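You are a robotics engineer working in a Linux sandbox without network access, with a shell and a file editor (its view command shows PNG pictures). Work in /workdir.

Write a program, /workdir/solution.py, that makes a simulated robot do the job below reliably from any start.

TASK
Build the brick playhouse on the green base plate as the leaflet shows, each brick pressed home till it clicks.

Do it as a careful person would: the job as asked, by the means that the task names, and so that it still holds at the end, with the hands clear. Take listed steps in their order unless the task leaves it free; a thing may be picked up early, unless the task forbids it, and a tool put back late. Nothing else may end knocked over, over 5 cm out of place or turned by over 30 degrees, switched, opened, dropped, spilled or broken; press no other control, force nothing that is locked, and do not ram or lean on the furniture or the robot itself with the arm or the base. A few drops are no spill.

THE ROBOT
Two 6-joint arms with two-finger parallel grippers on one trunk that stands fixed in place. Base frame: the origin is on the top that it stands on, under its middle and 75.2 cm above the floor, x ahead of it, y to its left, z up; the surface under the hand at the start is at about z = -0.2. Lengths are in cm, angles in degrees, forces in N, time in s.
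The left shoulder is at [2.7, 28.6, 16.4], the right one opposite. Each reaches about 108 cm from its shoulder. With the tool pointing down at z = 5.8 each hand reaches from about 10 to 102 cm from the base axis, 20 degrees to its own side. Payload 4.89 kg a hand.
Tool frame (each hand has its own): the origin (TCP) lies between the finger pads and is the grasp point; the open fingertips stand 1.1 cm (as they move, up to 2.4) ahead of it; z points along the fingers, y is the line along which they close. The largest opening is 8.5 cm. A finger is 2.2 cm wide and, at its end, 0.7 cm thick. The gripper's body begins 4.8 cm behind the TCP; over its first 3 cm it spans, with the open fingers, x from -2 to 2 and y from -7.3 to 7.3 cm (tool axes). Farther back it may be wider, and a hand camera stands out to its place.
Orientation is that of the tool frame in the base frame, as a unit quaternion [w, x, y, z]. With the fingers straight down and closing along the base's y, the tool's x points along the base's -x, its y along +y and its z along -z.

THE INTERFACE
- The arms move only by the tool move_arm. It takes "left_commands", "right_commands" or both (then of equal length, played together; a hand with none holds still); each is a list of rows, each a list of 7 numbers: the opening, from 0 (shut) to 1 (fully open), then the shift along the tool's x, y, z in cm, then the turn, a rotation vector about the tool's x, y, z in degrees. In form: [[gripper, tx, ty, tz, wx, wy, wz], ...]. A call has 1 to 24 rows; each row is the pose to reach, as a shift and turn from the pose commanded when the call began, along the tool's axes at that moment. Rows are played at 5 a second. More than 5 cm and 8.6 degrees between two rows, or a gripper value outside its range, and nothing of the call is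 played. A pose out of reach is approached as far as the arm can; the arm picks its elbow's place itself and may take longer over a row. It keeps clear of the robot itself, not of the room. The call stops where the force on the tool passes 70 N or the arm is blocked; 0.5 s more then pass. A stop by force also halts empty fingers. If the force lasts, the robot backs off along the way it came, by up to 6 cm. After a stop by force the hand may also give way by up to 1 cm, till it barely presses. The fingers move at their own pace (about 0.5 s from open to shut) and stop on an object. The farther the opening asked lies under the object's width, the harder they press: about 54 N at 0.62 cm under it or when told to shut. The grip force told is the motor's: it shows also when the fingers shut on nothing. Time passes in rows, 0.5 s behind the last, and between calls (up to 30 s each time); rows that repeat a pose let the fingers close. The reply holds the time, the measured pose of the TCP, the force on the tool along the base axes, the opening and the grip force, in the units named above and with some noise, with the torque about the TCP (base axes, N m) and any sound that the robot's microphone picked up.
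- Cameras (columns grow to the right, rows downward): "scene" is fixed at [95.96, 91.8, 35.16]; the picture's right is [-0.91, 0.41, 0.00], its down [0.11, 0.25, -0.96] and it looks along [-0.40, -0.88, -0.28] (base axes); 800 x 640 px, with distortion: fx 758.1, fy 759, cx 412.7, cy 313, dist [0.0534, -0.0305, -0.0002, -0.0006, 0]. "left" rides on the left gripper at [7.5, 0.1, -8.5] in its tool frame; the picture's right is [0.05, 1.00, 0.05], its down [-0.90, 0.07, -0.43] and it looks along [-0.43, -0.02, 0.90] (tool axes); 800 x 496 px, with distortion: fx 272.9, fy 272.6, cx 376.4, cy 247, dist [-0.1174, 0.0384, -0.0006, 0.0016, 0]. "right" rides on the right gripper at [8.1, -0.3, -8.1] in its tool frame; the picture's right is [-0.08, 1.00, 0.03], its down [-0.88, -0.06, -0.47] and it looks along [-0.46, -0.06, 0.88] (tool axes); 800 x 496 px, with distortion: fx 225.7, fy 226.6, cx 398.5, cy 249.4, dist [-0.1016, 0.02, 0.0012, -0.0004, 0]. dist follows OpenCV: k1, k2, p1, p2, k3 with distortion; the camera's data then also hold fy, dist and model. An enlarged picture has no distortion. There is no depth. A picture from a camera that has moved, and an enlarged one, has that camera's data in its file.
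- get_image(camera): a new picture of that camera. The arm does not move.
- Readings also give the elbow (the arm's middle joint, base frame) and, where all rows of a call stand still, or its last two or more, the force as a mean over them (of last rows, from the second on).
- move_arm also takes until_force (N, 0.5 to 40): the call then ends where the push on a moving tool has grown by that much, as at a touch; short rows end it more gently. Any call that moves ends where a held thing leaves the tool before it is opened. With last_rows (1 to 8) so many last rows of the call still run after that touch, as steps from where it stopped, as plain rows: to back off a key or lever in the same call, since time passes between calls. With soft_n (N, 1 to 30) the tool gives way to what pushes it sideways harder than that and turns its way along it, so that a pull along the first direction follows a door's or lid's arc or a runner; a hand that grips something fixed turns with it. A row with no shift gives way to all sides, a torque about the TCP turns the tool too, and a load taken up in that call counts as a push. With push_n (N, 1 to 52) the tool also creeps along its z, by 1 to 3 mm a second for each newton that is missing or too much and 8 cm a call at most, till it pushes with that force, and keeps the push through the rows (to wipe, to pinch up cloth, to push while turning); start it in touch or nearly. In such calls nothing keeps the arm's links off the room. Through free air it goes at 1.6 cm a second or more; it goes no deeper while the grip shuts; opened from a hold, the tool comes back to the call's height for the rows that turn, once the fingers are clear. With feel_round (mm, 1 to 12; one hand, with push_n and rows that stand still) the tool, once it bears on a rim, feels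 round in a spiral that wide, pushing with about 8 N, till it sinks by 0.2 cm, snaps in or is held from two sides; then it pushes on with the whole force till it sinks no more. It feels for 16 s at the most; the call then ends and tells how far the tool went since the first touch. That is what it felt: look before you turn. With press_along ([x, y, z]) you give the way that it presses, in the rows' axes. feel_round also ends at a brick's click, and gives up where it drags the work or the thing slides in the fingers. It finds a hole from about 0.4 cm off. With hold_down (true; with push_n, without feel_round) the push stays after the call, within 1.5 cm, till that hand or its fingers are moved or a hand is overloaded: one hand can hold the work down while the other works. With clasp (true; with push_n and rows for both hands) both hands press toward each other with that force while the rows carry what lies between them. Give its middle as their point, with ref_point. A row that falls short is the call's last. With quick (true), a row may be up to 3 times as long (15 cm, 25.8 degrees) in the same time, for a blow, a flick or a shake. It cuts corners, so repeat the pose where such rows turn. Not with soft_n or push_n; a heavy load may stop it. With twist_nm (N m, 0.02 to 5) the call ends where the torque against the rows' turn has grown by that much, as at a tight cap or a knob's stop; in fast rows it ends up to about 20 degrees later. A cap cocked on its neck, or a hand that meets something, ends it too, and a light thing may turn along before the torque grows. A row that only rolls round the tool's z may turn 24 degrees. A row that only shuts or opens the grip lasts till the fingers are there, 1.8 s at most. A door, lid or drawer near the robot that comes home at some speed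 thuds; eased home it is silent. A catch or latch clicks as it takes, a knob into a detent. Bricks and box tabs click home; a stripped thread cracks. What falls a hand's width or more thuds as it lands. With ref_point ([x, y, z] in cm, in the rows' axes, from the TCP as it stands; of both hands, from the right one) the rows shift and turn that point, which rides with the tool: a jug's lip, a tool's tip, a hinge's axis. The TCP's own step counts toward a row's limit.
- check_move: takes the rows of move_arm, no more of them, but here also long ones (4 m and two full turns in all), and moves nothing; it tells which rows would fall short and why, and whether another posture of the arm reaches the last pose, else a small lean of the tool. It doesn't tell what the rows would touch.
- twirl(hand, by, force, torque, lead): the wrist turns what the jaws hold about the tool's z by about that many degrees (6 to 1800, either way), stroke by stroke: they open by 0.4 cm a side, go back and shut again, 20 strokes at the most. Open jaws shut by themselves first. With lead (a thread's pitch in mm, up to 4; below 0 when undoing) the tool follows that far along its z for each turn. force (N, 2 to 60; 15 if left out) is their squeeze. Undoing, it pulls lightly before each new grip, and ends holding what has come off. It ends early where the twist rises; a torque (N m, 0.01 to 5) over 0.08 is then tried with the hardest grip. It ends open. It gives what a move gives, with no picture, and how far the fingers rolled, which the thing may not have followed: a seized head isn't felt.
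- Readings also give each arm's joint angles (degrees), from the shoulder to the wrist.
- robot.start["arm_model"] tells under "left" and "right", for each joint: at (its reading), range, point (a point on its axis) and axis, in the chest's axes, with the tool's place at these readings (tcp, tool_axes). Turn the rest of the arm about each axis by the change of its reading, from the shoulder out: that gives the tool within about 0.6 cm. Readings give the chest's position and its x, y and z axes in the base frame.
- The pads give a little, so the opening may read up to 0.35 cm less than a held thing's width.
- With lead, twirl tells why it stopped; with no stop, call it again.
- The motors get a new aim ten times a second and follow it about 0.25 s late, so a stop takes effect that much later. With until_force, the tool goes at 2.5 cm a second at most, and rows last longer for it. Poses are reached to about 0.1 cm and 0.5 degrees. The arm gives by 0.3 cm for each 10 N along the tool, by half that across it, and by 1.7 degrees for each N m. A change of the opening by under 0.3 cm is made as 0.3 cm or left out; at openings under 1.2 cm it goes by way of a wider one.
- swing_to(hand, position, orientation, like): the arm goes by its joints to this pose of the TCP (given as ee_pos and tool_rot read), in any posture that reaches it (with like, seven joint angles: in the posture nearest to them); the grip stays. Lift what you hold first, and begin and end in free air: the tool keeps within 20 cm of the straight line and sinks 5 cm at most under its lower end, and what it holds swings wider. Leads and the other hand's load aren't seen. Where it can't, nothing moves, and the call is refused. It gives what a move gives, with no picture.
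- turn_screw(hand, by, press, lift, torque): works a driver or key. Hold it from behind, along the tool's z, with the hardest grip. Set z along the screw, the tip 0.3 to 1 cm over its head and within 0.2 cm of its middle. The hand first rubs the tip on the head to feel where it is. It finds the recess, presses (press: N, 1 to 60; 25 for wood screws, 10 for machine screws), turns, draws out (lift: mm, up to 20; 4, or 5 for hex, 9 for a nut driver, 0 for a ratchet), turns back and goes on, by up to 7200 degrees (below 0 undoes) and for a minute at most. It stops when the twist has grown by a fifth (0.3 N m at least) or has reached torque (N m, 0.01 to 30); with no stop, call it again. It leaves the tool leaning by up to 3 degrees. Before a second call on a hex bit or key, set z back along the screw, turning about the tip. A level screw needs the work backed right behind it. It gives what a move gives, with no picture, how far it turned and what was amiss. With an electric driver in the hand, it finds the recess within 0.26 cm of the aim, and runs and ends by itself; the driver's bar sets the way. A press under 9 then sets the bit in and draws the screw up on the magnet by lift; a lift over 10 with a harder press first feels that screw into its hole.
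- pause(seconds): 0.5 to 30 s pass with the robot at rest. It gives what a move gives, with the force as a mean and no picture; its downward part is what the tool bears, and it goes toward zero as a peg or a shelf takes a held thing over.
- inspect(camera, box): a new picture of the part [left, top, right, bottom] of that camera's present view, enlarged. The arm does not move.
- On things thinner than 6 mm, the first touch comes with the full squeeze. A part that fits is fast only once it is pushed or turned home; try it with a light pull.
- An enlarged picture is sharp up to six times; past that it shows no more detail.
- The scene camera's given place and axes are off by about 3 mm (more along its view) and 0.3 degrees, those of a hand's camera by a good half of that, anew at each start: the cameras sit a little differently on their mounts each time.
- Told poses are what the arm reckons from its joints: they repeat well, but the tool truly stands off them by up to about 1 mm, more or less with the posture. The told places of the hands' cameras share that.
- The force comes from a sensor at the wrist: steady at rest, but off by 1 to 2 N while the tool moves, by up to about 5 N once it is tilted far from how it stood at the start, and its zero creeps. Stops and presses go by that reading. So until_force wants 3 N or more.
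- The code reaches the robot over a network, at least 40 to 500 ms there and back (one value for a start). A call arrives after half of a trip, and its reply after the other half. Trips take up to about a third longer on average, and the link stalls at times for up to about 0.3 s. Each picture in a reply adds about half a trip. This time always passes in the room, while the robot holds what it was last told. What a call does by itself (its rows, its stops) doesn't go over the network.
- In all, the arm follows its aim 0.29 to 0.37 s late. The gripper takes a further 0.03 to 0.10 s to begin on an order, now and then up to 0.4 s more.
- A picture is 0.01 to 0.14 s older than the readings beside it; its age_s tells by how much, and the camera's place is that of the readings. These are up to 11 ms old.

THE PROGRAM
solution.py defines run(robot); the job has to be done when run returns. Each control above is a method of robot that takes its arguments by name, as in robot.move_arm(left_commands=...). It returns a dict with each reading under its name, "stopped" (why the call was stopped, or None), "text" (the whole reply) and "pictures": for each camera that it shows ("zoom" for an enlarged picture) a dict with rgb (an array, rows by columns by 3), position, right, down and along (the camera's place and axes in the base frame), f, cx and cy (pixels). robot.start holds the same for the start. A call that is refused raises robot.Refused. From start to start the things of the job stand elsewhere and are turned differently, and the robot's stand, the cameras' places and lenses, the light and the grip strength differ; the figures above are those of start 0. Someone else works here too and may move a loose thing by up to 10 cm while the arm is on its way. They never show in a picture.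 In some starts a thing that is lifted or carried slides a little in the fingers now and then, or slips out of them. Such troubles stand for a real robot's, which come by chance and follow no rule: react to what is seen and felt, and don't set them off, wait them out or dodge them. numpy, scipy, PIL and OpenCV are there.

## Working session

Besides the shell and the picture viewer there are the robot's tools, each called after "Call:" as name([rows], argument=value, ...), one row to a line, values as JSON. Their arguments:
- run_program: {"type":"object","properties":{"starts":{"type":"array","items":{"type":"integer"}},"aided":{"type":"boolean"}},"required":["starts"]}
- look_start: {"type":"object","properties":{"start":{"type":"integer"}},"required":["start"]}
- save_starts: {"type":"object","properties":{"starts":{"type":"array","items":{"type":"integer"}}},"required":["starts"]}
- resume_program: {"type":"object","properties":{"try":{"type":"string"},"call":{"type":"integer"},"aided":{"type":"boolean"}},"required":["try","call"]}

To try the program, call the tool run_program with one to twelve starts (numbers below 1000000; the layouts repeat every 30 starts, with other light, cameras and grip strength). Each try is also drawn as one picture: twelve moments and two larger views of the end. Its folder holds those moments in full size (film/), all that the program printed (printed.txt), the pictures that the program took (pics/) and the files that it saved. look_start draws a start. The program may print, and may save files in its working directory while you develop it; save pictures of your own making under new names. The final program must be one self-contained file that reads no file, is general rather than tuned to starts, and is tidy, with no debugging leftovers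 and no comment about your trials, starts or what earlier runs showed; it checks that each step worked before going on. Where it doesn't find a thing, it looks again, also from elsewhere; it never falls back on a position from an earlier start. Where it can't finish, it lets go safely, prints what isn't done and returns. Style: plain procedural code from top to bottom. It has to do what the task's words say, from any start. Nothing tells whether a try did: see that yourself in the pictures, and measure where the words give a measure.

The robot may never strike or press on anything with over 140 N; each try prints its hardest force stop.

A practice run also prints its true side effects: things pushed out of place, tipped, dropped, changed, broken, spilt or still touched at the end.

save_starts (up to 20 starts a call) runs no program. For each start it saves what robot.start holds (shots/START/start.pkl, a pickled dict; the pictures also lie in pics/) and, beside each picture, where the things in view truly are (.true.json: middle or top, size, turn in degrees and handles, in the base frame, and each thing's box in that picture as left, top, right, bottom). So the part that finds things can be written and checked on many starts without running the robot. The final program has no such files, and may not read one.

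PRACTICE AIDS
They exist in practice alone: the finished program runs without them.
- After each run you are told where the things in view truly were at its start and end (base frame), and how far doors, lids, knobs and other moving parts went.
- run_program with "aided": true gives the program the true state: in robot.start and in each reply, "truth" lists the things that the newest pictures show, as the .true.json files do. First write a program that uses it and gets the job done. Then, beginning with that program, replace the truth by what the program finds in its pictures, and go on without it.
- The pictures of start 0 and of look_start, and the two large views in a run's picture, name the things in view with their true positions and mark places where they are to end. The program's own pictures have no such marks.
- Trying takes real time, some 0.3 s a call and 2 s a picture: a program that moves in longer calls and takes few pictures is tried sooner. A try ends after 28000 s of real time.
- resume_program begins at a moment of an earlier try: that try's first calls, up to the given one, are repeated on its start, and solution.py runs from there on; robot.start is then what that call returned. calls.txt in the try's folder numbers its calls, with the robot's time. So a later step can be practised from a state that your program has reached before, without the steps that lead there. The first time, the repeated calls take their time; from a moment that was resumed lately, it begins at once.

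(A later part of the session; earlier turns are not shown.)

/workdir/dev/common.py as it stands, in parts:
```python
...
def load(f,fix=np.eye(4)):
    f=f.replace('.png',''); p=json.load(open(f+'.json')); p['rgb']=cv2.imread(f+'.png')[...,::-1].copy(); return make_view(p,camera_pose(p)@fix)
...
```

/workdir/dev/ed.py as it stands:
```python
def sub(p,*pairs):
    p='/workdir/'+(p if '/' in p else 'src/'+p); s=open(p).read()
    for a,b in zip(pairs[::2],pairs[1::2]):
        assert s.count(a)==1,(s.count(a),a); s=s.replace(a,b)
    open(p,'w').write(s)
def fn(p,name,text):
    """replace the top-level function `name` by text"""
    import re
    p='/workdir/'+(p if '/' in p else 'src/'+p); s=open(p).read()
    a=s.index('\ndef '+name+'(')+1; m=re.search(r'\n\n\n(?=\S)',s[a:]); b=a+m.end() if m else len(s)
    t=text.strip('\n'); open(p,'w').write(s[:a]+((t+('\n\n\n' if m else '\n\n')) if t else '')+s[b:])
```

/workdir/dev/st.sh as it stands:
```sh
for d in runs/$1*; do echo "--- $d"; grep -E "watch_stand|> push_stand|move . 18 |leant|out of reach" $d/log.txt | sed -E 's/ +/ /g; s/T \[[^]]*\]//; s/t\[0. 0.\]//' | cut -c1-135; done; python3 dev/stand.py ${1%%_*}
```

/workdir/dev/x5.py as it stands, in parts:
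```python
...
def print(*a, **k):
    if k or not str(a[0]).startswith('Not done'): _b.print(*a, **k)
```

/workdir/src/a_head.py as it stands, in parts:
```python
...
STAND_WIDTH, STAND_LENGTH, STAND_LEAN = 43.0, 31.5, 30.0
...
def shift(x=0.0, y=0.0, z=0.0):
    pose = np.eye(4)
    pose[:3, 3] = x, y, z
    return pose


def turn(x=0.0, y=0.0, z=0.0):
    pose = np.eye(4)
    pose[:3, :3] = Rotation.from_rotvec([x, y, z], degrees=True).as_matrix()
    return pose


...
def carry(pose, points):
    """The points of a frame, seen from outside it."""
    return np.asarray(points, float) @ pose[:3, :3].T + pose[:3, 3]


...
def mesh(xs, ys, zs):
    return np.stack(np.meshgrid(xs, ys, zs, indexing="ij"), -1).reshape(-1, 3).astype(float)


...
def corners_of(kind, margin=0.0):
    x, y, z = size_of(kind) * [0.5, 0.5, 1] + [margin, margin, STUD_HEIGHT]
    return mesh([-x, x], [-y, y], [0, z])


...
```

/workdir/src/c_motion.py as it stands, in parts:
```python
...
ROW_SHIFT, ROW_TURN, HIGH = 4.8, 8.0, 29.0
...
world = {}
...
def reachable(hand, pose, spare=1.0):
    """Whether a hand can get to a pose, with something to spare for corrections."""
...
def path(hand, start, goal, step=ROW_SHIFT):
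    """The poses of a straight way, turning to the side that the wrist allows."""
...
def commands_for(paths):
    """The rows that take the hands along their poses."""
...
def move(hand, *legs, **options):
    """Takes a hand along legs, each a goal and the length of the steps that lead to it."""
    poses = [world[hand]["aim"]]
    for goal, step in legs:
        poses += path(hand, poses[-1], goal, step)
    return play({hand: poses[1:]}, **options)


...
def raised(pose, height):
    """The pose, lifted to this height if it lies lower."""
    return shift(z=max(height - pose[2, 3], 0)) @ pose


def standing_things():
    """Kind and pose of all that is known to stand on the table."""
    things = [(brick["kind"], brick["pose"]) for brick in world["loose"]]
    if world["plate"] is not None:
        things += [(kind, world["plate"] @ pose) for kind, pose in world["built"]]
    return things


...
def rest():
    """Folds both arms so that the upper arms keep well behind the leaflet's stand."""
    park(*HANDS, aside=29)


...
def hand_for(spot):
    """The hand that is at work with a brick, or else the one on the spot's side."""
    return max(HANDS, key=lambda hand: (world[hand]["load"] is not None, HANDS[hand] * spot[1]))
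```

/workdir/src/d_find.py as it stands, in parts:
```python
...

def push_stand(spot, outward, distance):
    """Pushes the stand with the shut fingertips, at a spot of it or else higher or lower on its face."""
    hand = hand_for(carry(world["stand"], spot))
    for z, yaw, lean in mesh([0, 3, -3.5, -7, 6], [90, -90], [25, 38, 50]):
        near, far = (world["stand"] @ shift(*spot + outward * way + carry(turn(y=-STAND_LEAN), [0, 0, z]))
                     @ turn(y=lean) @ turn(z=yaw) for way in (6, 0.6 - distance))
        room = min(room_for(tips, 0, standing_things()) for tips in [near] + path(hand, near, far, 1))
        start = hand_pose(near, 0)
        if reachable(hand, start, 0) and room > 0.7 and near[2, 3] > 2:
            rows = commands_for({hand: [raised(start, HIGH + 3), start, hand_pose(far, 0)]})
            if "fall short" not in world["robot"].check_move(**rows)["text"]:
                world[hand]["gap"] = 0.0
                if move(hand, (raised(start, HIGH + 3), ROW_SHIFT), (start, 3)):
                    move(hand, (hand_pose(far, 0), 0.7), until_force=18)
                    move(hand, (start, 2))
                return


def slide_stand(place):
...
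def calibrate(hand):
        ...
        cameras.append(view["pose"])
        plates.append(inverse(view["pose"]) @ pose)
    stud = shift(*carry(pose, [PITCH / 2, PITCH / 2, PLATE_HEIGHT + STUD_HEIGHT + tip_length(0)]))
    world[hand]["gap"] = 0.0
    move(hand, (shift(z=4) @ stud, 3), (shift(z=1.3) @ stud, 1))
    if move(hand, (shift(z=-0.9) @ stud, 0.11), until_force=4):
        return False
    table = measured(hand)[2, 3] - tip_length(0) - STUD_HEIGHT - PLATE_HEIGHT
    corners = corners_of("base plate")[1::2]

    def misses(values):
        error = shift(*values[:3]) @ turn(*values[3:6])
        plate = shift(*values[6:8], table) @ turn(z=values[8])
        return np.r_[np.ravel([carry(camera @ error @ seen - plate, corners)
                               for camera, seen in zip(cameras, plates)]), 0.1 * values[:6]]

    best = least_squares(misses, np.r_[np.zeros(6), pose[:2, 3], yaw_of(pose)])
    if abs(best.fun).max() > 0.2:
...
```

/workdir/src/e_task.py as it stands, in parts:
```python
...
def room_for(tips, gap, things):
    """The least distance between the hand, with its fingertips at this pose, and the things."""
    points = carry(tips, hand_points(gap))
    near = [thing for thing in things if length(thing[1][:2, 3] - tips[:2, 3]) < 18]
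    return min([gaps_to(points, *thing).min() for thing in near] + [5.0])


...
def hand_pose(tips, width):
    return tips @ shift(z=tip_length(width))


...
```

```bash
cd /workdir && python3 - <<'E'
exec(open('dev/ed.py').read())
fn('d_find.py','push_stand','''
def push_stand(spot, outward, distance):
    """Pushes the stand with the shut fingertips, at a spot of it or else higher or lower on its face."""
    hand = hand_for(carry(world["stand"], spot))
    for z, yaw, lean in mesh([0, 3, -3.5, -7, 6], [90, -90], [25, 38, 50]):
        near, far = (world["stand"] @ shift(*spot + outward * way + carry(turn(y=-STAND_LEAN), [0, 0, z]))
                     @ turn(y=lean) @ turn(z=yaw) for way in (6, 0.6 - distance))
        room = min(room_for(tips, 0, standing_things()) for tips in [near] + path(hand, near, far, 1))
        back, start, end = (hand_pose(tips, 0) for tips in (near @ shift(z=4), near, far))
        if reachable(hand, start, 0) and room > 0.7 and near[2, 3] > 2:
            rows = commands_for({hand: [raised(back, HIGH + 3), back, start, end]})
            if "fall short" not in world["robot"].check_move(**rows)["text"]:
                world[hand]["gap"] = 0.0
                if move(hand, (raised(back, HIGH + 3), ROW_SHIFT), (back, 3), (start, 2)):
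                    move(hand, (end, 0.7), until_force=18)
                    move(hand, (start, 2), (back, 3))
                return
''')
sub('d_find.py','''    corners = corners_of("base plate")[1::2]
''','''    move(hand, (shift(z=4) @ stud, 2))
    corners = corners_of("base plate")[1::2]
''')
s=open('src/h_job.py').read().rstrip('\n')+'\n'; open('src/h_job.py','w').write(s)
E
python3 dev/build.py && cp -r src dev/keep/src_027
```

```text
(no output)
```

Call:
run_program(starts=[33,38,39,47,49,51,55,61])

```text
start 33: the program ran to its end; ended at 974 s after 615 calls; force stops 0; side effects: none; picture: runs/027_start33/film.png
truly, at the start (base frame, cm): green base plate middle [56.0, 4.1, -0.4], turned 68.0 degrees; brown two-by-four brick middle [53.1, 20.9, 1.1], turned 27.0 degrees; brown two-by-four brick middle [48.5, -24.0, 1.1], turned 173.0 degrees; brown two-by-four brick middle [64.7, 41.3, 1.1], turned 136.0 degrees; white one-by-two window frame middle [72.0, -20.6, 1.2], turned 43.0 degrees; yellow two-by-four brick middle [44.3, 32.6, 1.1], turned -19.0 degrees; yellow two-by-four brick middle [51.7, 33.2, 1.1], turned 84.0 degrees; yellow two-by-two brick middle [45.1, -18.1, 1.1], turned 67.0 degrees; yellow two-by-two brick middle [66.0, -31.4, 1.1], turned -113.0 degrees; yellow two-by-four brick middle [57.7, -36.9, 1.1], turned 28.0 degrees; yellow two-by-four brick middle [42.3, -32.0, 1.1], turned -39.0 degrees; yellow two-by-six brick middle [50.0, 48.7, 0.8], turned 146.0 degrees; red three-by-three sloped brick middle [62.4, -19.7, 1.1], turned -84.0 degrees; red three-by-three sloped brick middle [47.1, -42.1, 1.1], turned -11.0 degrees; red three-by-three sloped brick middle [39.6, -40.0, 0.9], turned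 -92.0 degrees; red three-by-three sloped brick middle [55.7, -20.5, 1.1], turned -63.0 degrees
truly, at the end (base frame, cm): green base plate middle [56.2, 4.0, -0.4], turned 67.0 degrees; brown two-by-four brick middle [55.4, 6.1, 0.9], turned -23.0 degrees; brown two-by-four brick middle [61.1, 7.2, 0.9], turned -113.0 degrees; brown two-by-four brick middle [57.9, 12.0, 0.9], turned 157.0 degrees; white one-by-two window frame middle [61.8, 6.9, 3.8], turned 67.0 degrees; yellow two-by-four brick middle [60.8, 10.7, 4.8], turned -23.0 degrees; yellow two-by-four brick middle [58.3, 4.8, 4.8], turned -23.0 degrees; yellow two-by-two brick middle [56.4, 12.6, 2.8], turned 157.0 degrees; yellow two-by-two brick middle [53.9, 6.7, 2.8], turned -23.0 degrees; yellow two-by-four brick middle [58.3, 4.8, 2.8], turned -23.0 degrees; yellow two-by-four brick middle [60.8, 10.7, 2.8], turned -23.0 degrees; yellow two-by-six brick middle [55.2, 9.7, 4.8], turned -113.0 degrees; red three-by-three sloped brick middle [56.8, 11.6, 6.7], turned 67.0 degrees; red three-by-three sloped brick middle [59.4, 5.3, 6.7], turned -113.0 degrees; red three-by-three sloped brick middle [61.3, 9.7, 6.7], turned 67.0 degrees; red three-by-three sloped brick middle [55.0, 7.1, 6.7], turned -113.0 degrees
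built 19 real 1369

start 38: the program ran to its end; ended at 1093 s after 584 calls; force stops 0; side effects: none; picture: runs/027_start38/film.png
truly, at the start (base frame, cm): green base plate middle [49.8, 4.1, -0.4], turned -89.0 degrees; brown two-by-four brick middle [66.5, -36.5, 0.7], turned 96.0 degrees; brown two-by-four brick middle [48.9, -10.8, 1.1], turned 39.0 degrees; brown two-by-four brick middle [46.9, -18.3, 1.1], turned 166.0 degrees; white one-by-two window frame middle [61.3, -33.1, 2.0], turned -29.0 degrees; yellow two-by-four brick middle [45.5, 53.6, 0.7], turned 7.0 degrees; yellow two-by-four brick middle [60.7, 52.9, 1.1], turned 86.0 degrees; yellow two-by-two brick middle [42.2, 30.5, 1.1], turned -96.0 degrees; yellow two-by-two brick middle [46.7, 41.0, 1.1], turned 159.0 degrees; yellow two-by-four brick middle [59.9, 45.6, 1.1], turned 176.0 degrees; yellow two-by-four brick middle [59.6, 30.5, 1.1], turned -102.0 degrees; yellow two-by-six brick middle [49.7, 31.6, 1.1], turned -93.0 degrees; red three-by-three sloped brick middle [66.7, -14.1, 1.1], turned -170.0 degrees; red three-by-three sloped brick middle [60.0, -27.3, 1.1], turned -78.0 degrees; red three-by-three sloped brick middle [52.6, -27.4, 1.1], turned -56.0 degrees; red three-by-three sloped brick middle [60.3, -18.4, 1.1], turned -36.0 degrees
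truly, at the end (base frame, cm): green base plate middle [49.5, 4.1, -0.4], turned -90.0 degrees; brown two-by-four brick middle [51.1, 2.5, 0.9], turned -180.0 degrees; brown two-by-four brick middle [46.3, -0.7, 0.9], turned -90.0 degrees; brown two-by-four brick middle [51.1, -3.9, 0.9], turned -180.0 degrees; white one-by-two window frame middle [45.5, -0.7, 3.8], turned 90.0 degrees; yellow two-by-four brick middle [47.9, 2.5, 4.7], turned 0.0 degrees; yellow two-by-four brick middle [47.9, -3.9, 2.8], turned 0.0 degrees; yellow two-by-two brick middle [52.7, -3.9, 2.8], turned -90.0 degrees; yellow two-by-two brick middle [52.7, 2.5, 2.8], turned 90.0 degrees; yellow two-by-four brick middle [47.9, 2.5, 2.8], turned -180.0 degrees; yellow two-by-four brick middle [47.9, -3.9, 4.7], turned -180.0 degrees; yellow two-by-six brick middle [52.7, -0.7, 4.7], turned -90.0 degrees; red three-by-three sloped brick middle [47.1, 1.7, 6.7], turned 90.0 degrees; red three-by-three sloped brick middle [47.1, -3.1, 6.7], turned -90.0 degrees; red three-by-three sloped brick middle [51.9, -3.1, 6.7], turned -90.0 degrees; red three-by-three sloped brick middle [51.9, 1.7, 6.7], turned 90.0 degrees
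built 19 real 1442

start 39: the program ran to its end; ended at 1027 s after 582 calls; force stops 0; side effects: none; picture: runs/027_start39/film.png
truly, at the start (base frame, cm): green base plate middle [51.6, -11.4, 0.2], turned 174.0 degrees; brown two-by-four brick middle [52.0, -45.4, 1.6], turned 158.0 degrees; brown two-by-four brick middle [57.4, -29.0, 1.6], turned 61.0 degrees; brown two-by-four brick middle [33.3, -51.3, 1.6], turned -103.0 degrees; white one-by-two window frame middle [65.1, 16.0, 2.6], turned -21.0 degrees; yellow two-by-four brick middle [50.3, 30.5, 1.6], turned 83.0 degrees; yellow two-by-four brick middle [60.7, 21.1, 1.6], turned -104.0 degrees; yellow two-by-two brick middle [38.0, -37.5, 1.6], turned 91.0 degrees; yellow two-by-two brick middle [69.0, 9.4, 1.6], turned 172.0 degrees; yellow two-by-four brick middle [39.4, 23.4, 1.6], turned -46.0 degrees; yellow two-by-four brick middle [48.7, -32.5, 1.6], turned 30.0 degrees; yellow two-by-six brick middle [35.6, -31.2, 1.6], turned -122.0 degrees; red three-by-three sloped brick middle [65.4, 28.4, 1.6], turned -105.0 degrees; red three-by-three sloped brick middle [68.8, -28.3, 0.8], turned -62.0 degrees; red three-by-three sloped brick middle [42.1, 14.3, 1.6], turned 87.0 degrees; red three-by-three sloped brick middle [57.2, 28.9, 1.6], turned 19.0 degrees
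truly, at the end (base frame, cm): green base plate middle [52.0, -11.8, 0.2], turned 174.0 degrees; brown two-by-four brick middle [56.5, -15.4, 1.5], turned 174.0 degrees; brown two-by-four brick middle [60.1, -11.0, 1.5], turned 84.0 degrees; brown two-by-four brick middle [53.7, -10.3, 1.5], turned 84.0 degrees; white one-by-two window frame middle [56.4, -16.2, 4.4], turned -6.0 degrees; yellow two-by-four brick middle [53.4, -13.5, 5.3], turned -96.0 degrees; yellow two-by-four brick middle [59.8, -14.1, 5.3], turned -96.0 degrees; yellow two-by-two brick middle [60.3, -9.4, 3.4], turned 174.0 degrees; yellow two-by-two brick middle [53.9, -8.7, 3.4], turned -6.0 degrees; yellow two-by-four brick middle [53.4, -13.5, 3.4], turned -96.0 degrees; yellow two-by-four brick middle [59.8, -14.1, 3.4], turned 84.0 degrees; yellow two-by-six brick middle [57.1, -9.0, 5.3], turned 174.0 degrees; red three-by-three sloped brick middle [59.4, -10.1, 7.3], turned -6.0 degrees; red three-by-three sloped brick middle [58.9, -14.9, 7.3], turned -6.0 degrees; red three-by-three sloped brick middle [54.1, -14.4, 7.2], turned 174.0 degrees; red three-by-three sloped brick middle [54.6, -9.6, 7.2], turned 174.0 degrees
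built 19 real 1329

start 47: the program ran to its end; ended at 1064 s after 679 calls; force stops 0; side effects: none; picture: runs/027_start47/film.png
truly, at the start (base frame, cm): green base plate middle [54.0, -8.7, -0.5], turned -163.0 degrees; brown two-by-four brick middle [51.1, -40.0, 1.0], turned -148.0 degrees; brown two-by-four brick middle [44.2, -30.9, 1.0], turned -86.0 degrees; brown two-by-four brick middle [59.3, 42.8, 1.0], turned -36.0 degrees; white one-by-two window frame middle [71.3, -25.1, 1.9], turned -39.0 degrees; yellow two-by-four brick middle [43.3, 22.9, 1.0], turned 121.0 degrees; yellow two-by-four brick middle [57.4, 33.7, 1.0], turned 134.0 degrees; yellow two-by-two brick middle [48.3, 32.1, 1.0], turned 94.0 degrees; yellow two-by-two brick middle [49.6, 40.6, 1.0], turned 135.0 degrees; yellow two-by-four brick middle [50.4, -32.0, 1.0], turned -177.0 degrees; yellow two-by-four brick middle [42.1, 39.2, 1.0], turned -93.0 degrees; yellow two-by-six brick middle [33.3, 38.6, 1.0], turned 169.0 degrees; red three-by-three sloped brick middle [67.1, -36.9, 1.0], turned 101.0 degrees; red three-by-three sloped brick middle [63.3, -46.4, 1.0], turned -129.0 degrees; red three-by-three sloped brick middle [43.5, -47.5, 0.8], turned 51.0 degrees; red three-by-three sloped brick middle [60.9, -31.2, 1.0], turned -18.0 degrees
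truly, at the end (base frame, cm): green base plate middle [54.1, -8.8, -0.5], turned -162.0 degrees; brown two-by-four brick middle [61.3, -4.9, 0.8], turned -72.0 degrees; brown two-by-four brick middle [55.2, -6.8, 0.8], turned -73.0 degrees; brown two-by-four brick middle [59.6, -10.4, 0.8], turned 18.0 degrees; white one-by-two window frame middle [59.9, -11.2, 3.7], turned -162.0 degrees; yellow two-by-four brick middle [56.1, -9.9, 2.7], turned 107.0 degrees; yellow two-by-four brick middle [62.2, -7.9, 2.7], turned 107.0 degrees; yellow two-by-two brick middle [60.8, -3.4, 2.7], turned -72.0 degrees; yellow two-by-two brick middle [54.7, -5.3, 2.7], turned -73.0 degrees; yellow two-by-four brick middle [56.1, -9.9, 4.7], turned 107.0 degrees; yellow two-by-four brick middle [62.2, -7.9, 4.7], turned -72.0 degrees; yellow two-by-six brick middle [57.7, -4.3, 4.7], turned -162.0 degrees; red three-by-three sloped brick middle [57.1, -10.4, 6.6], turned -163.0 degrees; red three-by-three sloped brick middle [55.7, -5.8, 6.6], turned -162.0 degrees; red three-by-three sloped brick middle [61.7, -9.0, 6.6], turned 18.0 degrees; red three-by-three sloped brick middle [60.3, -4.4, 6.6], turned 17.0 degrees
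built 19 real 1541

start 49: the program ran to its end; ended at 16 s after 6 calls; force stops 0; side effects: none; picture: runs/027_start49/film.png
truly, at the start (base frame, cm): green base plate middle [49.2, 6.5, -0.2], turned 58.0 degrees; brown two-by-four brick middle [37.2, -39.6, 0.9], turned -38.0 degrees; brown two-by-four brick middle [45.6, -23.4, 1.2], turned 81.0 degrees; brown two-by-four brick middle [70.0, 34.3, 1.2], turned -10.0 degrees; white one-by-two window frame middle [59.8, -40.1, 2.2], turned -135.0 degrees; yellow two-by-four brick middle [47.0, 24.7, 1.2], turned 93.0 degrees; yellow two-by-four brick middle [68.9, 47.8, 0.9], turned 42.0 degrees; yellow two-by-two brick middle [44.4, -14.7, 1.2], turned 70.0 degrees; yellow two-by-two brick middle [64.6, 29.2, 1.2], turned -123.0 degrees; yellow two-by-four brick middle [35.1, -19.3, 1.2], turned -157.0 degrees; yellow two-by-four brick middle [76.1, 46.2, 0.9], turned -108.0 degrees; yellow two-by-six brick middle [55.7, 22.8, 1.2], turned 172.0 degrees; red three-by-three sloped brick middle [63.3, -21.9, 1.2], turned 173.0 degrees; red three-by-three sloped brick middle [54.1, -31.5, 1.2], turned -9.0 degrees; red three-by-three sloped brick middle [37.6, -31.3, 1.2], turned -180.0 degrees; red three-by-three sloped brick middle [53.6, -18.0, 1.2], turned 169.0 degrees
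truly, at the end (base frame, cm): green base plate middle [49.2, 6.5, -0.2], turned 58.0 degrees; brown two-by-four brick middle [37.2, -39.6, 0.9], turned -38.0 degrees; brown two-by-four brick middle [45.6, -23.4, 1.2], turned 81.0 degrees; brown two-by-four brick middle [70.0, 34.3, 1.2], turned -10.0 degrees; white one-by-two window frame middle [59.8, -40.1, 2.2], turned -135.0 degrees; yellow two-by-four brick middle [47.0, 24.7, 1.2], turned 93.0 degrees; yellow two-by-four brick middle [68.9, 47.8, 0.9], turned 42.0 degrees; yellow two-by-two brick middle [44.4, -14.7, 1.2], turned 70.0 degrees; yellow two-by-two brick middle [64.6, 29.2, 1.2], turned -123.0 degrees; yellow two-by-four brick middle [35.1, -19.3, 1.2], turned -157.0 degrees; yellow two-by-four brick middle [76.1, 46.2, 0.9], turned -108.0 degrees; yellow two-by-six brick middle [55.7, 22.8, 1.2], turned 172.0 degrees; red three-by-three sloped brick middle [63.3, -21.9, 1.2], turned 173.0 degrees; red three-by-three sloped brick middle [54.1, -31.5, 1.2], turned -9.0 degrees; red three-by-three sloped brick middle [37.6, -31.3, 1.2], turned -180.0 degrees; red three-by-three sloped brick middle [53.6, -18.0, 1.2], turned 169.0 degrees
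The leaflet is nowhere to be seen.
Not done: the brown 2x4 of step 2.
Not done: the brown 2x4 of step 2.
Not done: the brown 2x4 of step 2.
Not done: the window of step 3.
Not done: the yellow 2x4 of step 4.
Not done: the yellow 2x4 of step 4.
Not done: the yellow 2x2 of step 4.
Not done: the yellow 2x2 of step 4.
Not done: the yellow 2x4 of step 5.
Not done: the yellow 2x4 of step 5.
Not done: the yellow 2x6 of step 6.
Not done: the roof slope of step 7.
Not done: the roof slope of step 7.
Not done: the roof slope of step 8.
Not done: the roof slope of step 8.
Not done: the grey 2x2 of step 8.
Not done: the blue 2x2 of step 9.
Not done: the blue 2x2 of step 9.
Not done: the light blue 2x6 of step 10.
built 0 real 17

start 51: the program ran to its end; ended at 815 s after 563 calls; force stops 0; side effects: none; picture: runs/027_start51/film.png
truly, at the start (base frame, cm): green base plate middle [61.6, 2.8, -0.1], turned -146.0 degrees; brown two-by-four brick middle [44.7, -42.4, 1.3], turned -169.0 degrees; brown two-by-four brick middle [57.5, 34.2, 1.3], turned 130.0 degrees; brown two-by-four brick middle [61.7, 42.5, 1.3], turned -17.0 degrees; white one-by-two window frame middle [60.8, -37.2, 2.3], turned -114.0 degrees; yellow two-by-four brick middle [45.7, 23.3, 1.3], turned 122.0 degrees; yellow two-by-four brick middle [70.7, 39.8, 1.3], turned 180.0 degrees; yellow two-by-two brick middle [35.4, -17.0, 1.3], turned 167.0 degrees; yellow two-by-two brick middle [63.1, 24.9, 1.3], turned -70.0 degrees; yellow two-by-four brick middle [38.7, -27.3, 1.3], turned 25.0 degrees; yellow two-by-four brick middle [40.9, -18.9, 1.3], turned 65.0 degrees; yellow two-by-six brick middle [45.9, 36.3, 1.3], turned -85.0 degrees; red three-by-three sloped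 brick middle [61.1, -14.4, 1.3], turned 24.0 degrees; red three-by-three sloped brick middle [64.3, -28.3, 1.3], turned -37.0 degrees; red three-by-three sloped brick middle [53.3, -38.3, 1.3], turned -11.0 degrees; red three-by-three sloped brick middle [53.2, -25.4, 1.3], turned -82.0 degrees
truly, at the end (base frame, cm): green base plate middle [61.8, 3.1, -0.1], turned -147.0 degrees; brown two-by-four brick middle [62.3, 5.3, 1.2], turned -57.0 degrees; brown two-by-four brick middle [67.7, 8.8, 1.2], turned 123.0 degrees; brown two-by-four brick middle [67.6, 3.0, 1.2], turned 33.0 degrees; white one-by-two window frame middle [68.0, 2.3, 4.1], turned -147.0 degrees; yellow two-by-four brick middle [64.0, 2.6, 3.1], turned 123.0 degrees; yellow two-by-four brick middle [69.4, 6.1, 3.1], turned 123.0 degrees; yellow two-by-two brick middle [61.4, 6.6, 3.1], turned 123.0 degrees; yellow two-by-two brick middle [66.8, 10.1, 3.1], turned 123.0 degrees; yellow two-by-four brick middle [64.0, 2.6, 5.0], turned -57.0 degrees; yellow two-by-four brick middle [69.4, 6.1, 5.0], turned -57.0 degrees; yellow two-by-six brick middle [64.1, 8.4, 5.0], turned 33.0 degrees; red three-by-three sloped brick middle [62.5, 6.4, 6.9], turned -147.0 degrees; red three-by-three sloped brick middle [65.1, 2.4, 6.9], turned -147.0 degrees; red three-by-three sloped brick middle [66.6, 9.0, 6.9], turned 33.0 degrees; red three-by-three sloped brick middle [69.2, 5.0, 6.9], turned 33.0 degrees
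built 19 real 1130

start 55: the program ran to its end; ended at 924 s after 582 calls; force stops 0; side effects: none; picture: runs/027_start55/film.png
truly, at the start (base frame, cm): green base plate middle [52.2, 4.1, -0.5], turned -5.0 degrees; brown two-by-four brick middle [35.8, -19.3, 1.0], turned 157.0 degrees; brown two-by-four brick middle [61.0, 33.2, 1.0], turned 67.0 degrees; brown two-by-four brick middle [65.2, 41.9, 1.0], turned -18.0 degrees; white one-by-two window frame middle [35.4, -32.0, 1.9], turned 134.0 degrees; yellow two-by-four brick middle [50.5, 53.8, 0.7], turned 106.0 degrees; yellow two-by-four brick middle [49.0, 36.2, 1.0], turned 180.0 degrees; yellow two-by-two brick middle [38.3, -9.0, 1.0], turned -82.0 degrees; yellow two-by-two brick middle [67.6, 32.4, 1.0], turned 90.0 degrees; yellow two-by-four brick middle [56.8, -32.4, 1.0], turned -105.0 degrees; yellow two-by-four brick middle [42.7, -17.1, 1.0], turned -43.0 degrees; yellow two-by-six brick middle [44.2, 46.3, 1.0], turned -103.0 degrees; red three-by-three sloped brick middle [60.5, -14.4, 1.0], turned 96.0 degrees; red three-by-three sloped brick middle [45.6, -35.5, 1.0], turned -129.0 degrees; red three-by-three sloped brick middle [33.7, -13.4, 1.0], turned 89.0 degrees; red three-by-three sloped brick middle [53.8, -18.9, 1.0], turned 70.0 degrees
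truly, at the end (base frame, cm): green base plate middle [52.0, 4.2, -0.5], turned -6.0 degrees; brown two-by-four brick middle [53.8, 5.6, 0.8], turned 84.0 degrees; brown two-by-four brick middle [60.1, 4.9, 0.8], turned 84.0 degrees; brown two-by-four brick middle [56.4, 0.5, 0.8], turned -6.0 degrees; white one-by-two window frame middle [56.4, -0.3, 3.7], turned -6.0 degrees; yellow two-by-four brick middle [59.8, 1.7, 2.7], turned 84.0 degrees; yellow two-by-four brick middle [53.4, 2.4, 2.7], turned 84.0 degrees; yellow two-by-two brick middle [54.0, 7.2, 2.7], turned -96.0 degrees; yellow two-by-two brick middle [60.3, 6.5, 2.7], turned 84.0 degrees; yellow two-by-four brick middle [53.4, 2.4, 4.7], turned 84.0 degrees; yellow two-by-four brick middle [59.8, 1.7, 4.7], turned -96.0 degrees; yellow two-by-six brick middle [57.1, 6.8, 4.7], turned 174.0 degrees; red three-by-three sloped brick middle [54.7, 6.3, 6.6], turned 174.0 degrees; red three-by-three sloped brick middle [54.1, 1.5, 6.6], turned 174.0 degrees; red three-by-three sloped brick middle [59.4, 5.8, 6.6], turned -6.0 degrees; red three-by-three sloped brick middle [58.9, 1.0, 6.6], turned -6.0 degrees
built 19 real 1253

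start 61: the program ran to its end; ended at 947 s after 590 calls; force stops 0; side effects: none; picture: runs/027_start61/film.png
truly, at the start (base frame, cm): green base plate middle [50.9, 2.3, 0.0], turned 21.0 degrees; brown two-by-four brick middle [51.0, 47.7, 1.5], turned 8.0 degrees; brown two-by-four brick middle [50.4, -24.4, 1.5], turned -72.0 degrees; brown two-by-four brick middle [66.7, 41.4, 1.5], turned 3.0 degrees; white one-by-two window frame middle [70.0, -39.2, 2.4], turned 99.0 degrees; yellow two-by-four brick middle [49.3, -34.9, 1.5], turned -87.0 degrees; yellow two-by-four brick middle [63.9, 50.2, 1.5], turned 48.0 degrees; yellow two-by-two brick middle [58.3, 35.9, 1.5], turned -99.0 degrees; yellow two-by-two brick middle [48.5, -16.0, 1.5], turned -134.0 degrees; yellow two-by-four brick middle [43.5, -23.9, 1.5], turned 164.0 degrees; yellow two-by-four brick middle [56.1, 28.1, 1.5], turned -67.0 degrees; yellow two-by-six brick middle [43.5, 25.9, 1.5], turned -11.0 degrees; red three-by-three sloped brick middle [62.2, -14.0, 1.5], turned 122.0 degrees; red three-by-three sloped brick middle [56.4, -27.9, 1.5], turned 164.0 degrees; red three-by-three sloped brick middle [40.8, -33.9, 1.5], turned 49.0 degrees; red three-by-three sloped brick middle [57.1, -20.7, 1.5], turned 151.0 degrees
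truly, at the end (base frame, cm): green base plate middle [51.4, 2.3, 0.0], turned 20.0 degrees; brown two-by-four brick middle [57.0, 1.0, 1.3], turned 20.0 degrees; brown two-by-four brick middle [52.4, 4.4, 1.3], turned 110.0 degrees; brown two-by-four brick middle [58.4, 6.6, 1.3], turned -70.0 degrees; white one-by-two window frame middle [57.3, 0.2, 4.2], turned 20.0 degrees; yellow two-by-four brick middle [53.5, 1.4, 5.1], turned -70.0 degrees; yellow two-by-four brick middle [53.5, 1.4, 3.2], turned -70.0 degrees; yellow two-by-two brick middle [51.9, 5.9, 3.2], turned -70.0 degrees; yellow two-by-two brick middle [57.9, 8.1, 3.2], turned 20.0 degrees; yellow two-by-four brick middle [59.5, 3.6, 5.1], turned 110.0 degrees; yellow two-by-four brick middle [59.5, 3.6, 3.2], turned -70.0 degrees; yellow two-by-six brick middle [54.9, 7.0, 5.1], turned 20.0 degrees; red three-by-three sloped brick middle [52.9, 5.4, 7.1], turned -160.0 degrees; red three-by-three sloped brick middle [57.4, 7.0, 7.1], turned 20.0 degrees; red three-by-three sloped brick middle [59.0, 2.5, 7.1], turned 20.0 degrees; red three-by-three sloped brick middle [54.5, 0.9, 7.1], turned -160.0 degrees
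built 19 real 1237
```

```bash
cd /workdir && python3 dev/sum.py 027 | cut -c1-230; python3 dev/stand.py 027; grep -h -o "up to [0-9]* N" runs/027*/log.txt | tr '\n' ' '; python3 - <<'E'
import cv2,glob,numpy as np,os,json
fs=sorted(glob.glob('runs/027_start49/pics/*.png')); print([os.path.basename(f) for f in fs])
a=[f for f in fs if 'scene' in f][-1]; b=[f for f in fs if 'left' in f][-1]; print(json.load(open(a[:-3]+'json')))
A=cv2.resize(cv2.imread(a),(620,496),interpolation=cv2.INTER_AREA); cv2.imwrite('dev/m1.png',np.hstack([A,cv2.imread(b)]))
E
```

```text
027_start33 ok 19 clicks 19 Fmax 40.2 prep:huntx13 b14@392:top b15@424:THUD,SLIP,top,LAY,find,low8 b17@509:topx2,noclick
027_start38 ok 19 clicks 19 Fmax 32.8 b10@289:TAKEFAIL,find b14@399:top b15@430:top b16@461:noclick
027_start39 ok 19 clicks 19 Fmax 32.2 b10@288:noclick b14@392:top b15@424:top b18@506:noclick
027_start47 ok 19 clicks 19 Fmax 36.6 b1@55:top b2@92:top b3@131:top b5@188:top b6@225:top b9@312:top b10@349:top b11@385:top b12@421:top b13@458:top b14@492:top b15@524:top b19@632:top
027_start49 ok 0 clicks 0 Fmax 0 
027_start51 ok 19 clicks 19 Fmax 41.9 b9@255:LEANT b14@380:top b15@416:top b17@473:noclick
027_start55 ok 19 clicks 19 Fmax 37.8 b14@383:top b15@415:top b17@471:noclick b18@503:TAKEFAIL,find
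027_start61 ok 19 clicks 19 Fmax 39.5 prep:LEANT b14@401:top b15@433:top b16@464:noclick
027_start33 [29.2  2.8  7.1] moved [0.2 0.  0.9]
027_start38 [29.9  5.   2. ] moved [ 0.1 -2.8 -8.1]
027_start39 [27.9 -9.   2.8] moved [-0.6  0.3  0.2]
027_start47 [32.9 -3.4 -0.1] moved [ 3.3 -0.2  9.3]
027_start49 [34.6 10.5 -7.6] moved [ 0.1  0.  -0.1]
027_start51 [ 34.1  -0.9 -12.3] moved [0.1 0.5 0.1]
027_start55 [30.1 12.4 -3.3] moved [ 0.3 -0.1 -1. ]
027_start61 [30.6 10.7 10. ] moved [-0.2  1.1 -3.1]
up to 5 N up to 4 N ['000_left.png', '000_right.png', '000_scene.png', '001_scene.png', '003_scene.png', '006_left.png']
{'position': [120.45, 78.89, 48.31], 'right': [-0.7647, 0.6444, 0.0], 'down': [0.276, 0.3275, -0.9036], 'along': [-0.5823, -0.691, -0.4283], 'f': 699.3, 'cx': 390.5, 'cy': 327.1, 'fy': 699.1, 'dist': [0.0535, -0.0179, -0.0009, 0.0004, 0], 'model': 'radial', 'age_s': 0.101}
```

View /workdir/dev/m1.png

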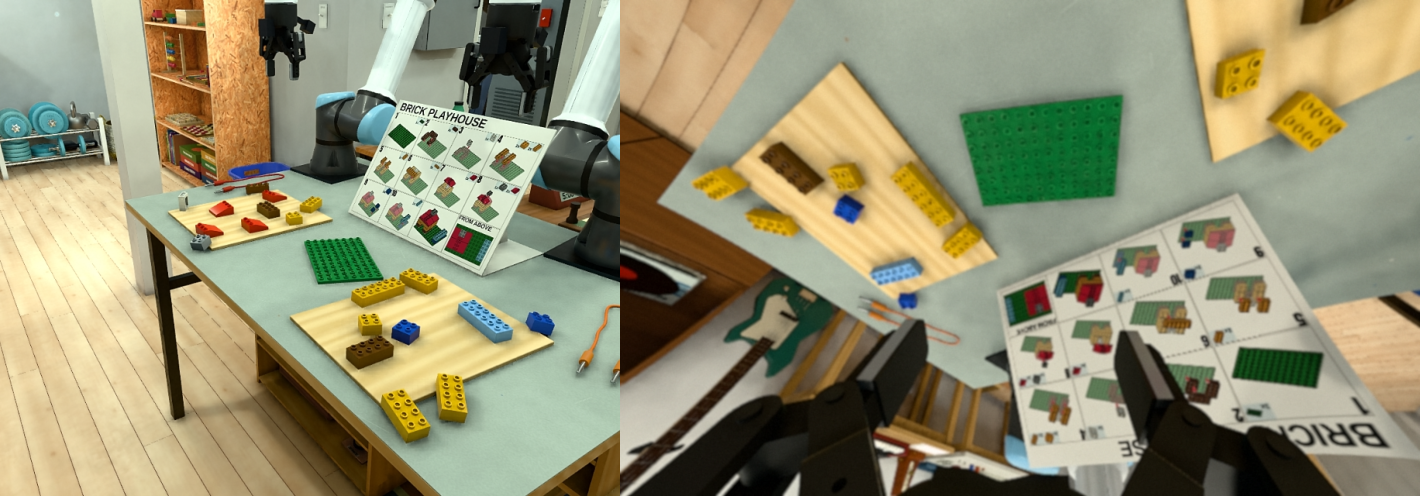

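Call:
save_starts(starts=[1000,1001,1002,1003,1004,1005,1006,1007,1008,1009,1010,1011,1012,1013,1014,1015,1016,1017,1018,1019])

```text
shots/1000: start.pkl, pics/000_scene.true.json, pics/000_right.true.json, pics/000_left.true.json
shots/1001: start.pkl, pics/000_scene.true.json, pics/000_right.true.json, pics/000_left.true.json
shots/1002: start.pkl, pics/000_scene.true.json, pics/000_right.true.json, pics/000_left.true.json
shots/1003: start.pkl, pics/000_scene.true.json, pics/000_right.true.json, pics/000_left.true.json
shots/1004: start.pkl, pics/000_scene.true.json, pics/000_right.true.json, pics/000_left.true.json
shots/1005: start.pkl, pics/000_scene.true.json, pics/000_right.true.json, pics/000_left.true.json
shots/1006: start.pkl, pics/000_scene.true.json, pics/000_right.true.json, pics/000_left.true.json
shots/1007: start.pkl, pics/000_scene.true.json, pics/000_right.true.json, pics/000_left.true.json
shots/1008: start.pkl, pics/000_scene.true.json, pics/000_right.true.json, pics/000_left.true.json
shots/1009: start.pkl, pics/000_scene.true.json, pics/000_right.true.json, pics/000_left.true.json
shots/1010: start.pkl, pics/000_scene.true.json, pics/000_right.true.json, pics/000_left.true.json
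shots/1011: start.pkl, pics/000_scene.true.json, pics/000_right.true.json, pics/000_left.true.json
shots/1012: start.pkl, pics/000_scene.true.json, pics/000_right.true.json, pics/000_left.true.json
shots/1013: start.pkl, pics/000_scene.true.json, pics/000_right.true.json, pics/000_left.true.json
shots/1014: start.pkl, pics/000_scene.true.json, pics/000_right.true.json, pics/000_left.true.json
shots/1015: start.pkl, pics/000_scene.true.json, pics/000_right.true.json, pics/000_left.true.json
shots/1016: start.pkl, pics/000_scene.true.json, pics/000_right.true.json, pics/000_left.true.json
shots/1017: start.pkl, pics/000_scene.true.json, pics/000_right.true.json, pics/000_left.true.json
shots/1018: start.pkl, pics/000_scene.true.json, pics/000_right.true.json, pics/000_left.true.json
shots/1019: start.pkl, pics/000_scene.true.json, pics/000_right.true.json, pics/000_left.true.json
```

Call:
save_starts(starts=[1020,1021,1022,1023,1024,1025,1026,1027,1028,1029,1030,1031,1032,1033,1034,1035,1036,1037,1038,49])

```text
shots/1020: start.pkl, pics/000_scene.true.json, pics/000_right.true.json, pics/000_left.true.json
shots/1021: start.pkl, pics/000_scene.true.json, pics/000_right.true.json, pics/000_left.true.json
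shots/1022: start.pkl, pics/000_scene.true.json, pics/000_right.true.json, pics/000_left.true.json
shots/1023: start.pkl, pics/000_scene.true.json, pics/000_right.true.json, pics/000_left.true.json
shots/1024: start.pkl, pics/000_scene.true.json, pics/000_right.true.json, pics/000_left.true.json
shots/1025: start.pkl, pics/000_scene.true.json, pics/000_right.true.json, pics/000_left.true.json
shots/1026: start.pkl, pics/000_scene.true.json, pics/000_right.true.json, pics/000_left.true.json
shots/1027: start.pkl, pics/000_scene.true.json, pics/000_right.true.json, pics/000_left.true.json
shots/1028: start.pkl, pics/000_scene.true.json, pics/000_right.true.json, pics/000_left.true.json
shots/1029: start.pkl, pics/000_scene.true.json, pics/000_right.true.json, pics/000_left.true.json
shots/1030: start.pkl, pics/000_scene.true.json, pics/000_right.true.json, pics/000_left.true.json
shots/1031: start.pkl, pics/000_scene.true.json, pics/000_right.true.json, pics/000_left.true.json
shots/1032: start.pkl, pics/000_scene.true.json, pics/000_right.true.json, pics/000_left.true.json
shots/1033: start.pkl, pics/000_scene.true.json, pics/000_right.true.json, pics/000_left.true.json
shots/1034: start.pkl, pics/000_scene.true.json, pics/000_right.true.json, pics/000_left.true.json
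shots/1035: start.pkl, pics/000_scene.true.json, pics/000_right.true.json, pics/000_left.true.json
shots/1036: start.pkl, pics/000_scene.true.json, pics/000_right.true.json, pics/000_left.true.json
shots/1037: start.pkl, pics/000_scene.true.json, pics/000_right.true.json, pics/000_left.true.json
shots/1038: start.pkl, pics/000_scene.true.json, pics/000_right.true.json, pics/000_left.true.json
shots/49: start.pkl, pics/000_scene.true.json, pics/000_right.true.json, pics/000_left.true.json
```

```bash
cd /workdir && sed -n 1,75p src/b_vision.py; cat dev/common.py
```

```text
# ---------------------------------------------------------------- pictures

def camera_pose(picture):
    pose = shift(*picture["position"])
    axes = np.array([picture["right"], picture["down"], picture["along"]], float).T
    pose[:3, :3] = Rotation.from_matrix(axes).as_matrix()
    return pose


def make_view(picture, pose):
    return {"pose": pose, "rgb": picture["rgb"], "dist": picture.get("dist"),
            "light": (picture["rgb"].astype(np.float32) / 255) ** 2.2 + 0.015,
            "grey": np.log(picture["rgb"].astype(np.float32).sum(2) + 30),
            "focal": np.array([picture["f"], picture.get("fy", picture["f"])]),
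            "centre": np.array([picture["cx"], picture["cy"]])}


def project(view, points):
    local = carry(inverse(view["pose"]), points)
    flat = local[..., :2] / np.maximum(local[..., 2:], 0.5)
    if view["dist"] is not None:
        square = np.minimum((flat ** 2).sum(-1, keepdims=True), 2.5)
        flat = flat * (1 + square * (view["dist"][0] + square * view["dist"][1]))
    return flat * view["focal"] + view["centre"]


def in_view(view, points, border=4):
    pixels = project(view, points)
    limit = np.array(view["rgb"].shape[1::-1]) - 1 - border
    return ((pixels >= border) & (pixels <= limit)).all(-1)


def sample(view, layer, points):
    """The picture's values at a table (rows by columns) of points."""
    return cv2.remap(view[layer], project(view, points).astype(np.float32), None,
                     cv2.INTER_LINEAR, borderMode=cv2.BORDER_REPLICATE)


def level_points(view, height, step):
    """A table of points that covers what the view shows of a level plane."""
    rows, columns = view["rgb"].shape[:2]
    eye = view["pose"][:3, 3]
    rays = (mesh([0, columns], [0, rows], [1]) - [*view["centre"], 0]) / [*view["focal"], 1]
    rays = rays @ view["pose"][:3, :3].T
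    spread = np.clip(rays * (height - eye[2]) / np.minimum(rays[:, 2:], -0.2), -30, 30)
    low, high = eye + spread.min(0), eye + spread.max(0) + step
    xs, ys = np.arange(low[0], high[0], step), np.arange(low[1], high[1], step)
    return np.stack(np.broadcast_arrays(xs[None], ys[:, None], height), -1)


def find_studs(view, height):
    """The dark round holes of studs, as points on the level plane at this height."""
    step = 0.05
    points = level_points(view, height, step)
    flat = cv2.GaussianBlur(sample(view, "grey", points), (0, 0), 0.7)
    slope_y, slope_x = np.gradient(flat)
    strength, direction = np.hypot(slope_x, slope_y), np.arctan2(slope_y, slope_x)
    strength = strength / (strength + 0.004)
    xs, ys = np.meshgrid(*[np.arange(-9, 10, dtype=np.float32)] * 2)
    ring = np.exp(-0.5 * ((np.hypot(xs, ys) - HOLE_RADIUS / step) / 0.6) ** 2)
    ring, outward = ring / ring.sum(), np.arctan2(ys, xs)
    score = sum(weight * cv2.filter2D(strength * wave(n * direction), -1, ring * wave(n * outward))
                for n, weight in ((1, 0.4), (2, 0.4), (3, 0.2)) for wave in (np.cos, np.sin))
    studs = points[(score == cv2.dilate(score, np.ones((33, 33)))) & (score > 0.6)]
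    return studs[in_view(view, studs)]


def stud_colours(view, studs):
    angles = np.arange(12) * np.pi / 6
    ring = 0.38 * np.c_[np.cos(angles), np.sin(angles), 0 * angles]
    return np.median(sample(view, "rgb", studs[:, None] + ring), 1) + 1.0


def colour_sort(rgb):
import sys,json,glob,time,pickle,os; sys.path.insert(0,'dev')
for f in sorted(glob.glob('src/*.py')): exec(compile(open(f).read(),f,'exec'))
from montage import montage
np.set_printoptions(suppress=True,precision=2,linewidth=200)
def load(f,fix=np.eye(4)):
    f=f.replace('.png',''); p=json.load(open(f+'.json')); p['rgb']=cv2.imread(f+'.png')[...,::-1].copy(); return make_view(p,camera_pose(p)@fix)
def draw(v,things,k=1,crop=None,size=None):
    im=v['rgb'][...,::-1]; o=np.zeros(2)
    if crop is not None:
        u=project(v,crop); c=(u.min(0)+u.max(0))/2; r=np.ptp(u,axis=0).max()/2; o=c-r; k=size/(2*r)
        im=cv2.warpAffine(im,np.array([[k,0,-o[0]*k],[0,k,-o[1]*k]]),(size,size),flags=cv2.INTER_CUBIC)
    else: im=cv2.warpAffine(im,np.array([[k,0,0],[0,k,0.]]),(int(im.shape[1]*k),int(im.shape[0]*k)),flags=cv2.INTER_CUBIC)
    for b in things:
        for u in (project(v,visible_edges(edges_of(b['kind']),v,b['pose'])[0])-o)*k: cv2.circle(im,tuple((u*16).round().astype(int)),12,(255,0,255) if b['kind']!='roof slope' else (255,255,0),-1,cv2.LINE_AA,4)
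    return im
def truth(s):
    T={}
    for c in ['scene','left','right']:
        for t in json.load(open(f'shots/{s%30}/pics/000_{c}.true.json'))['things']: T[(t['name'],tuple(t['centre']))]=t
    return list(T.values())
```

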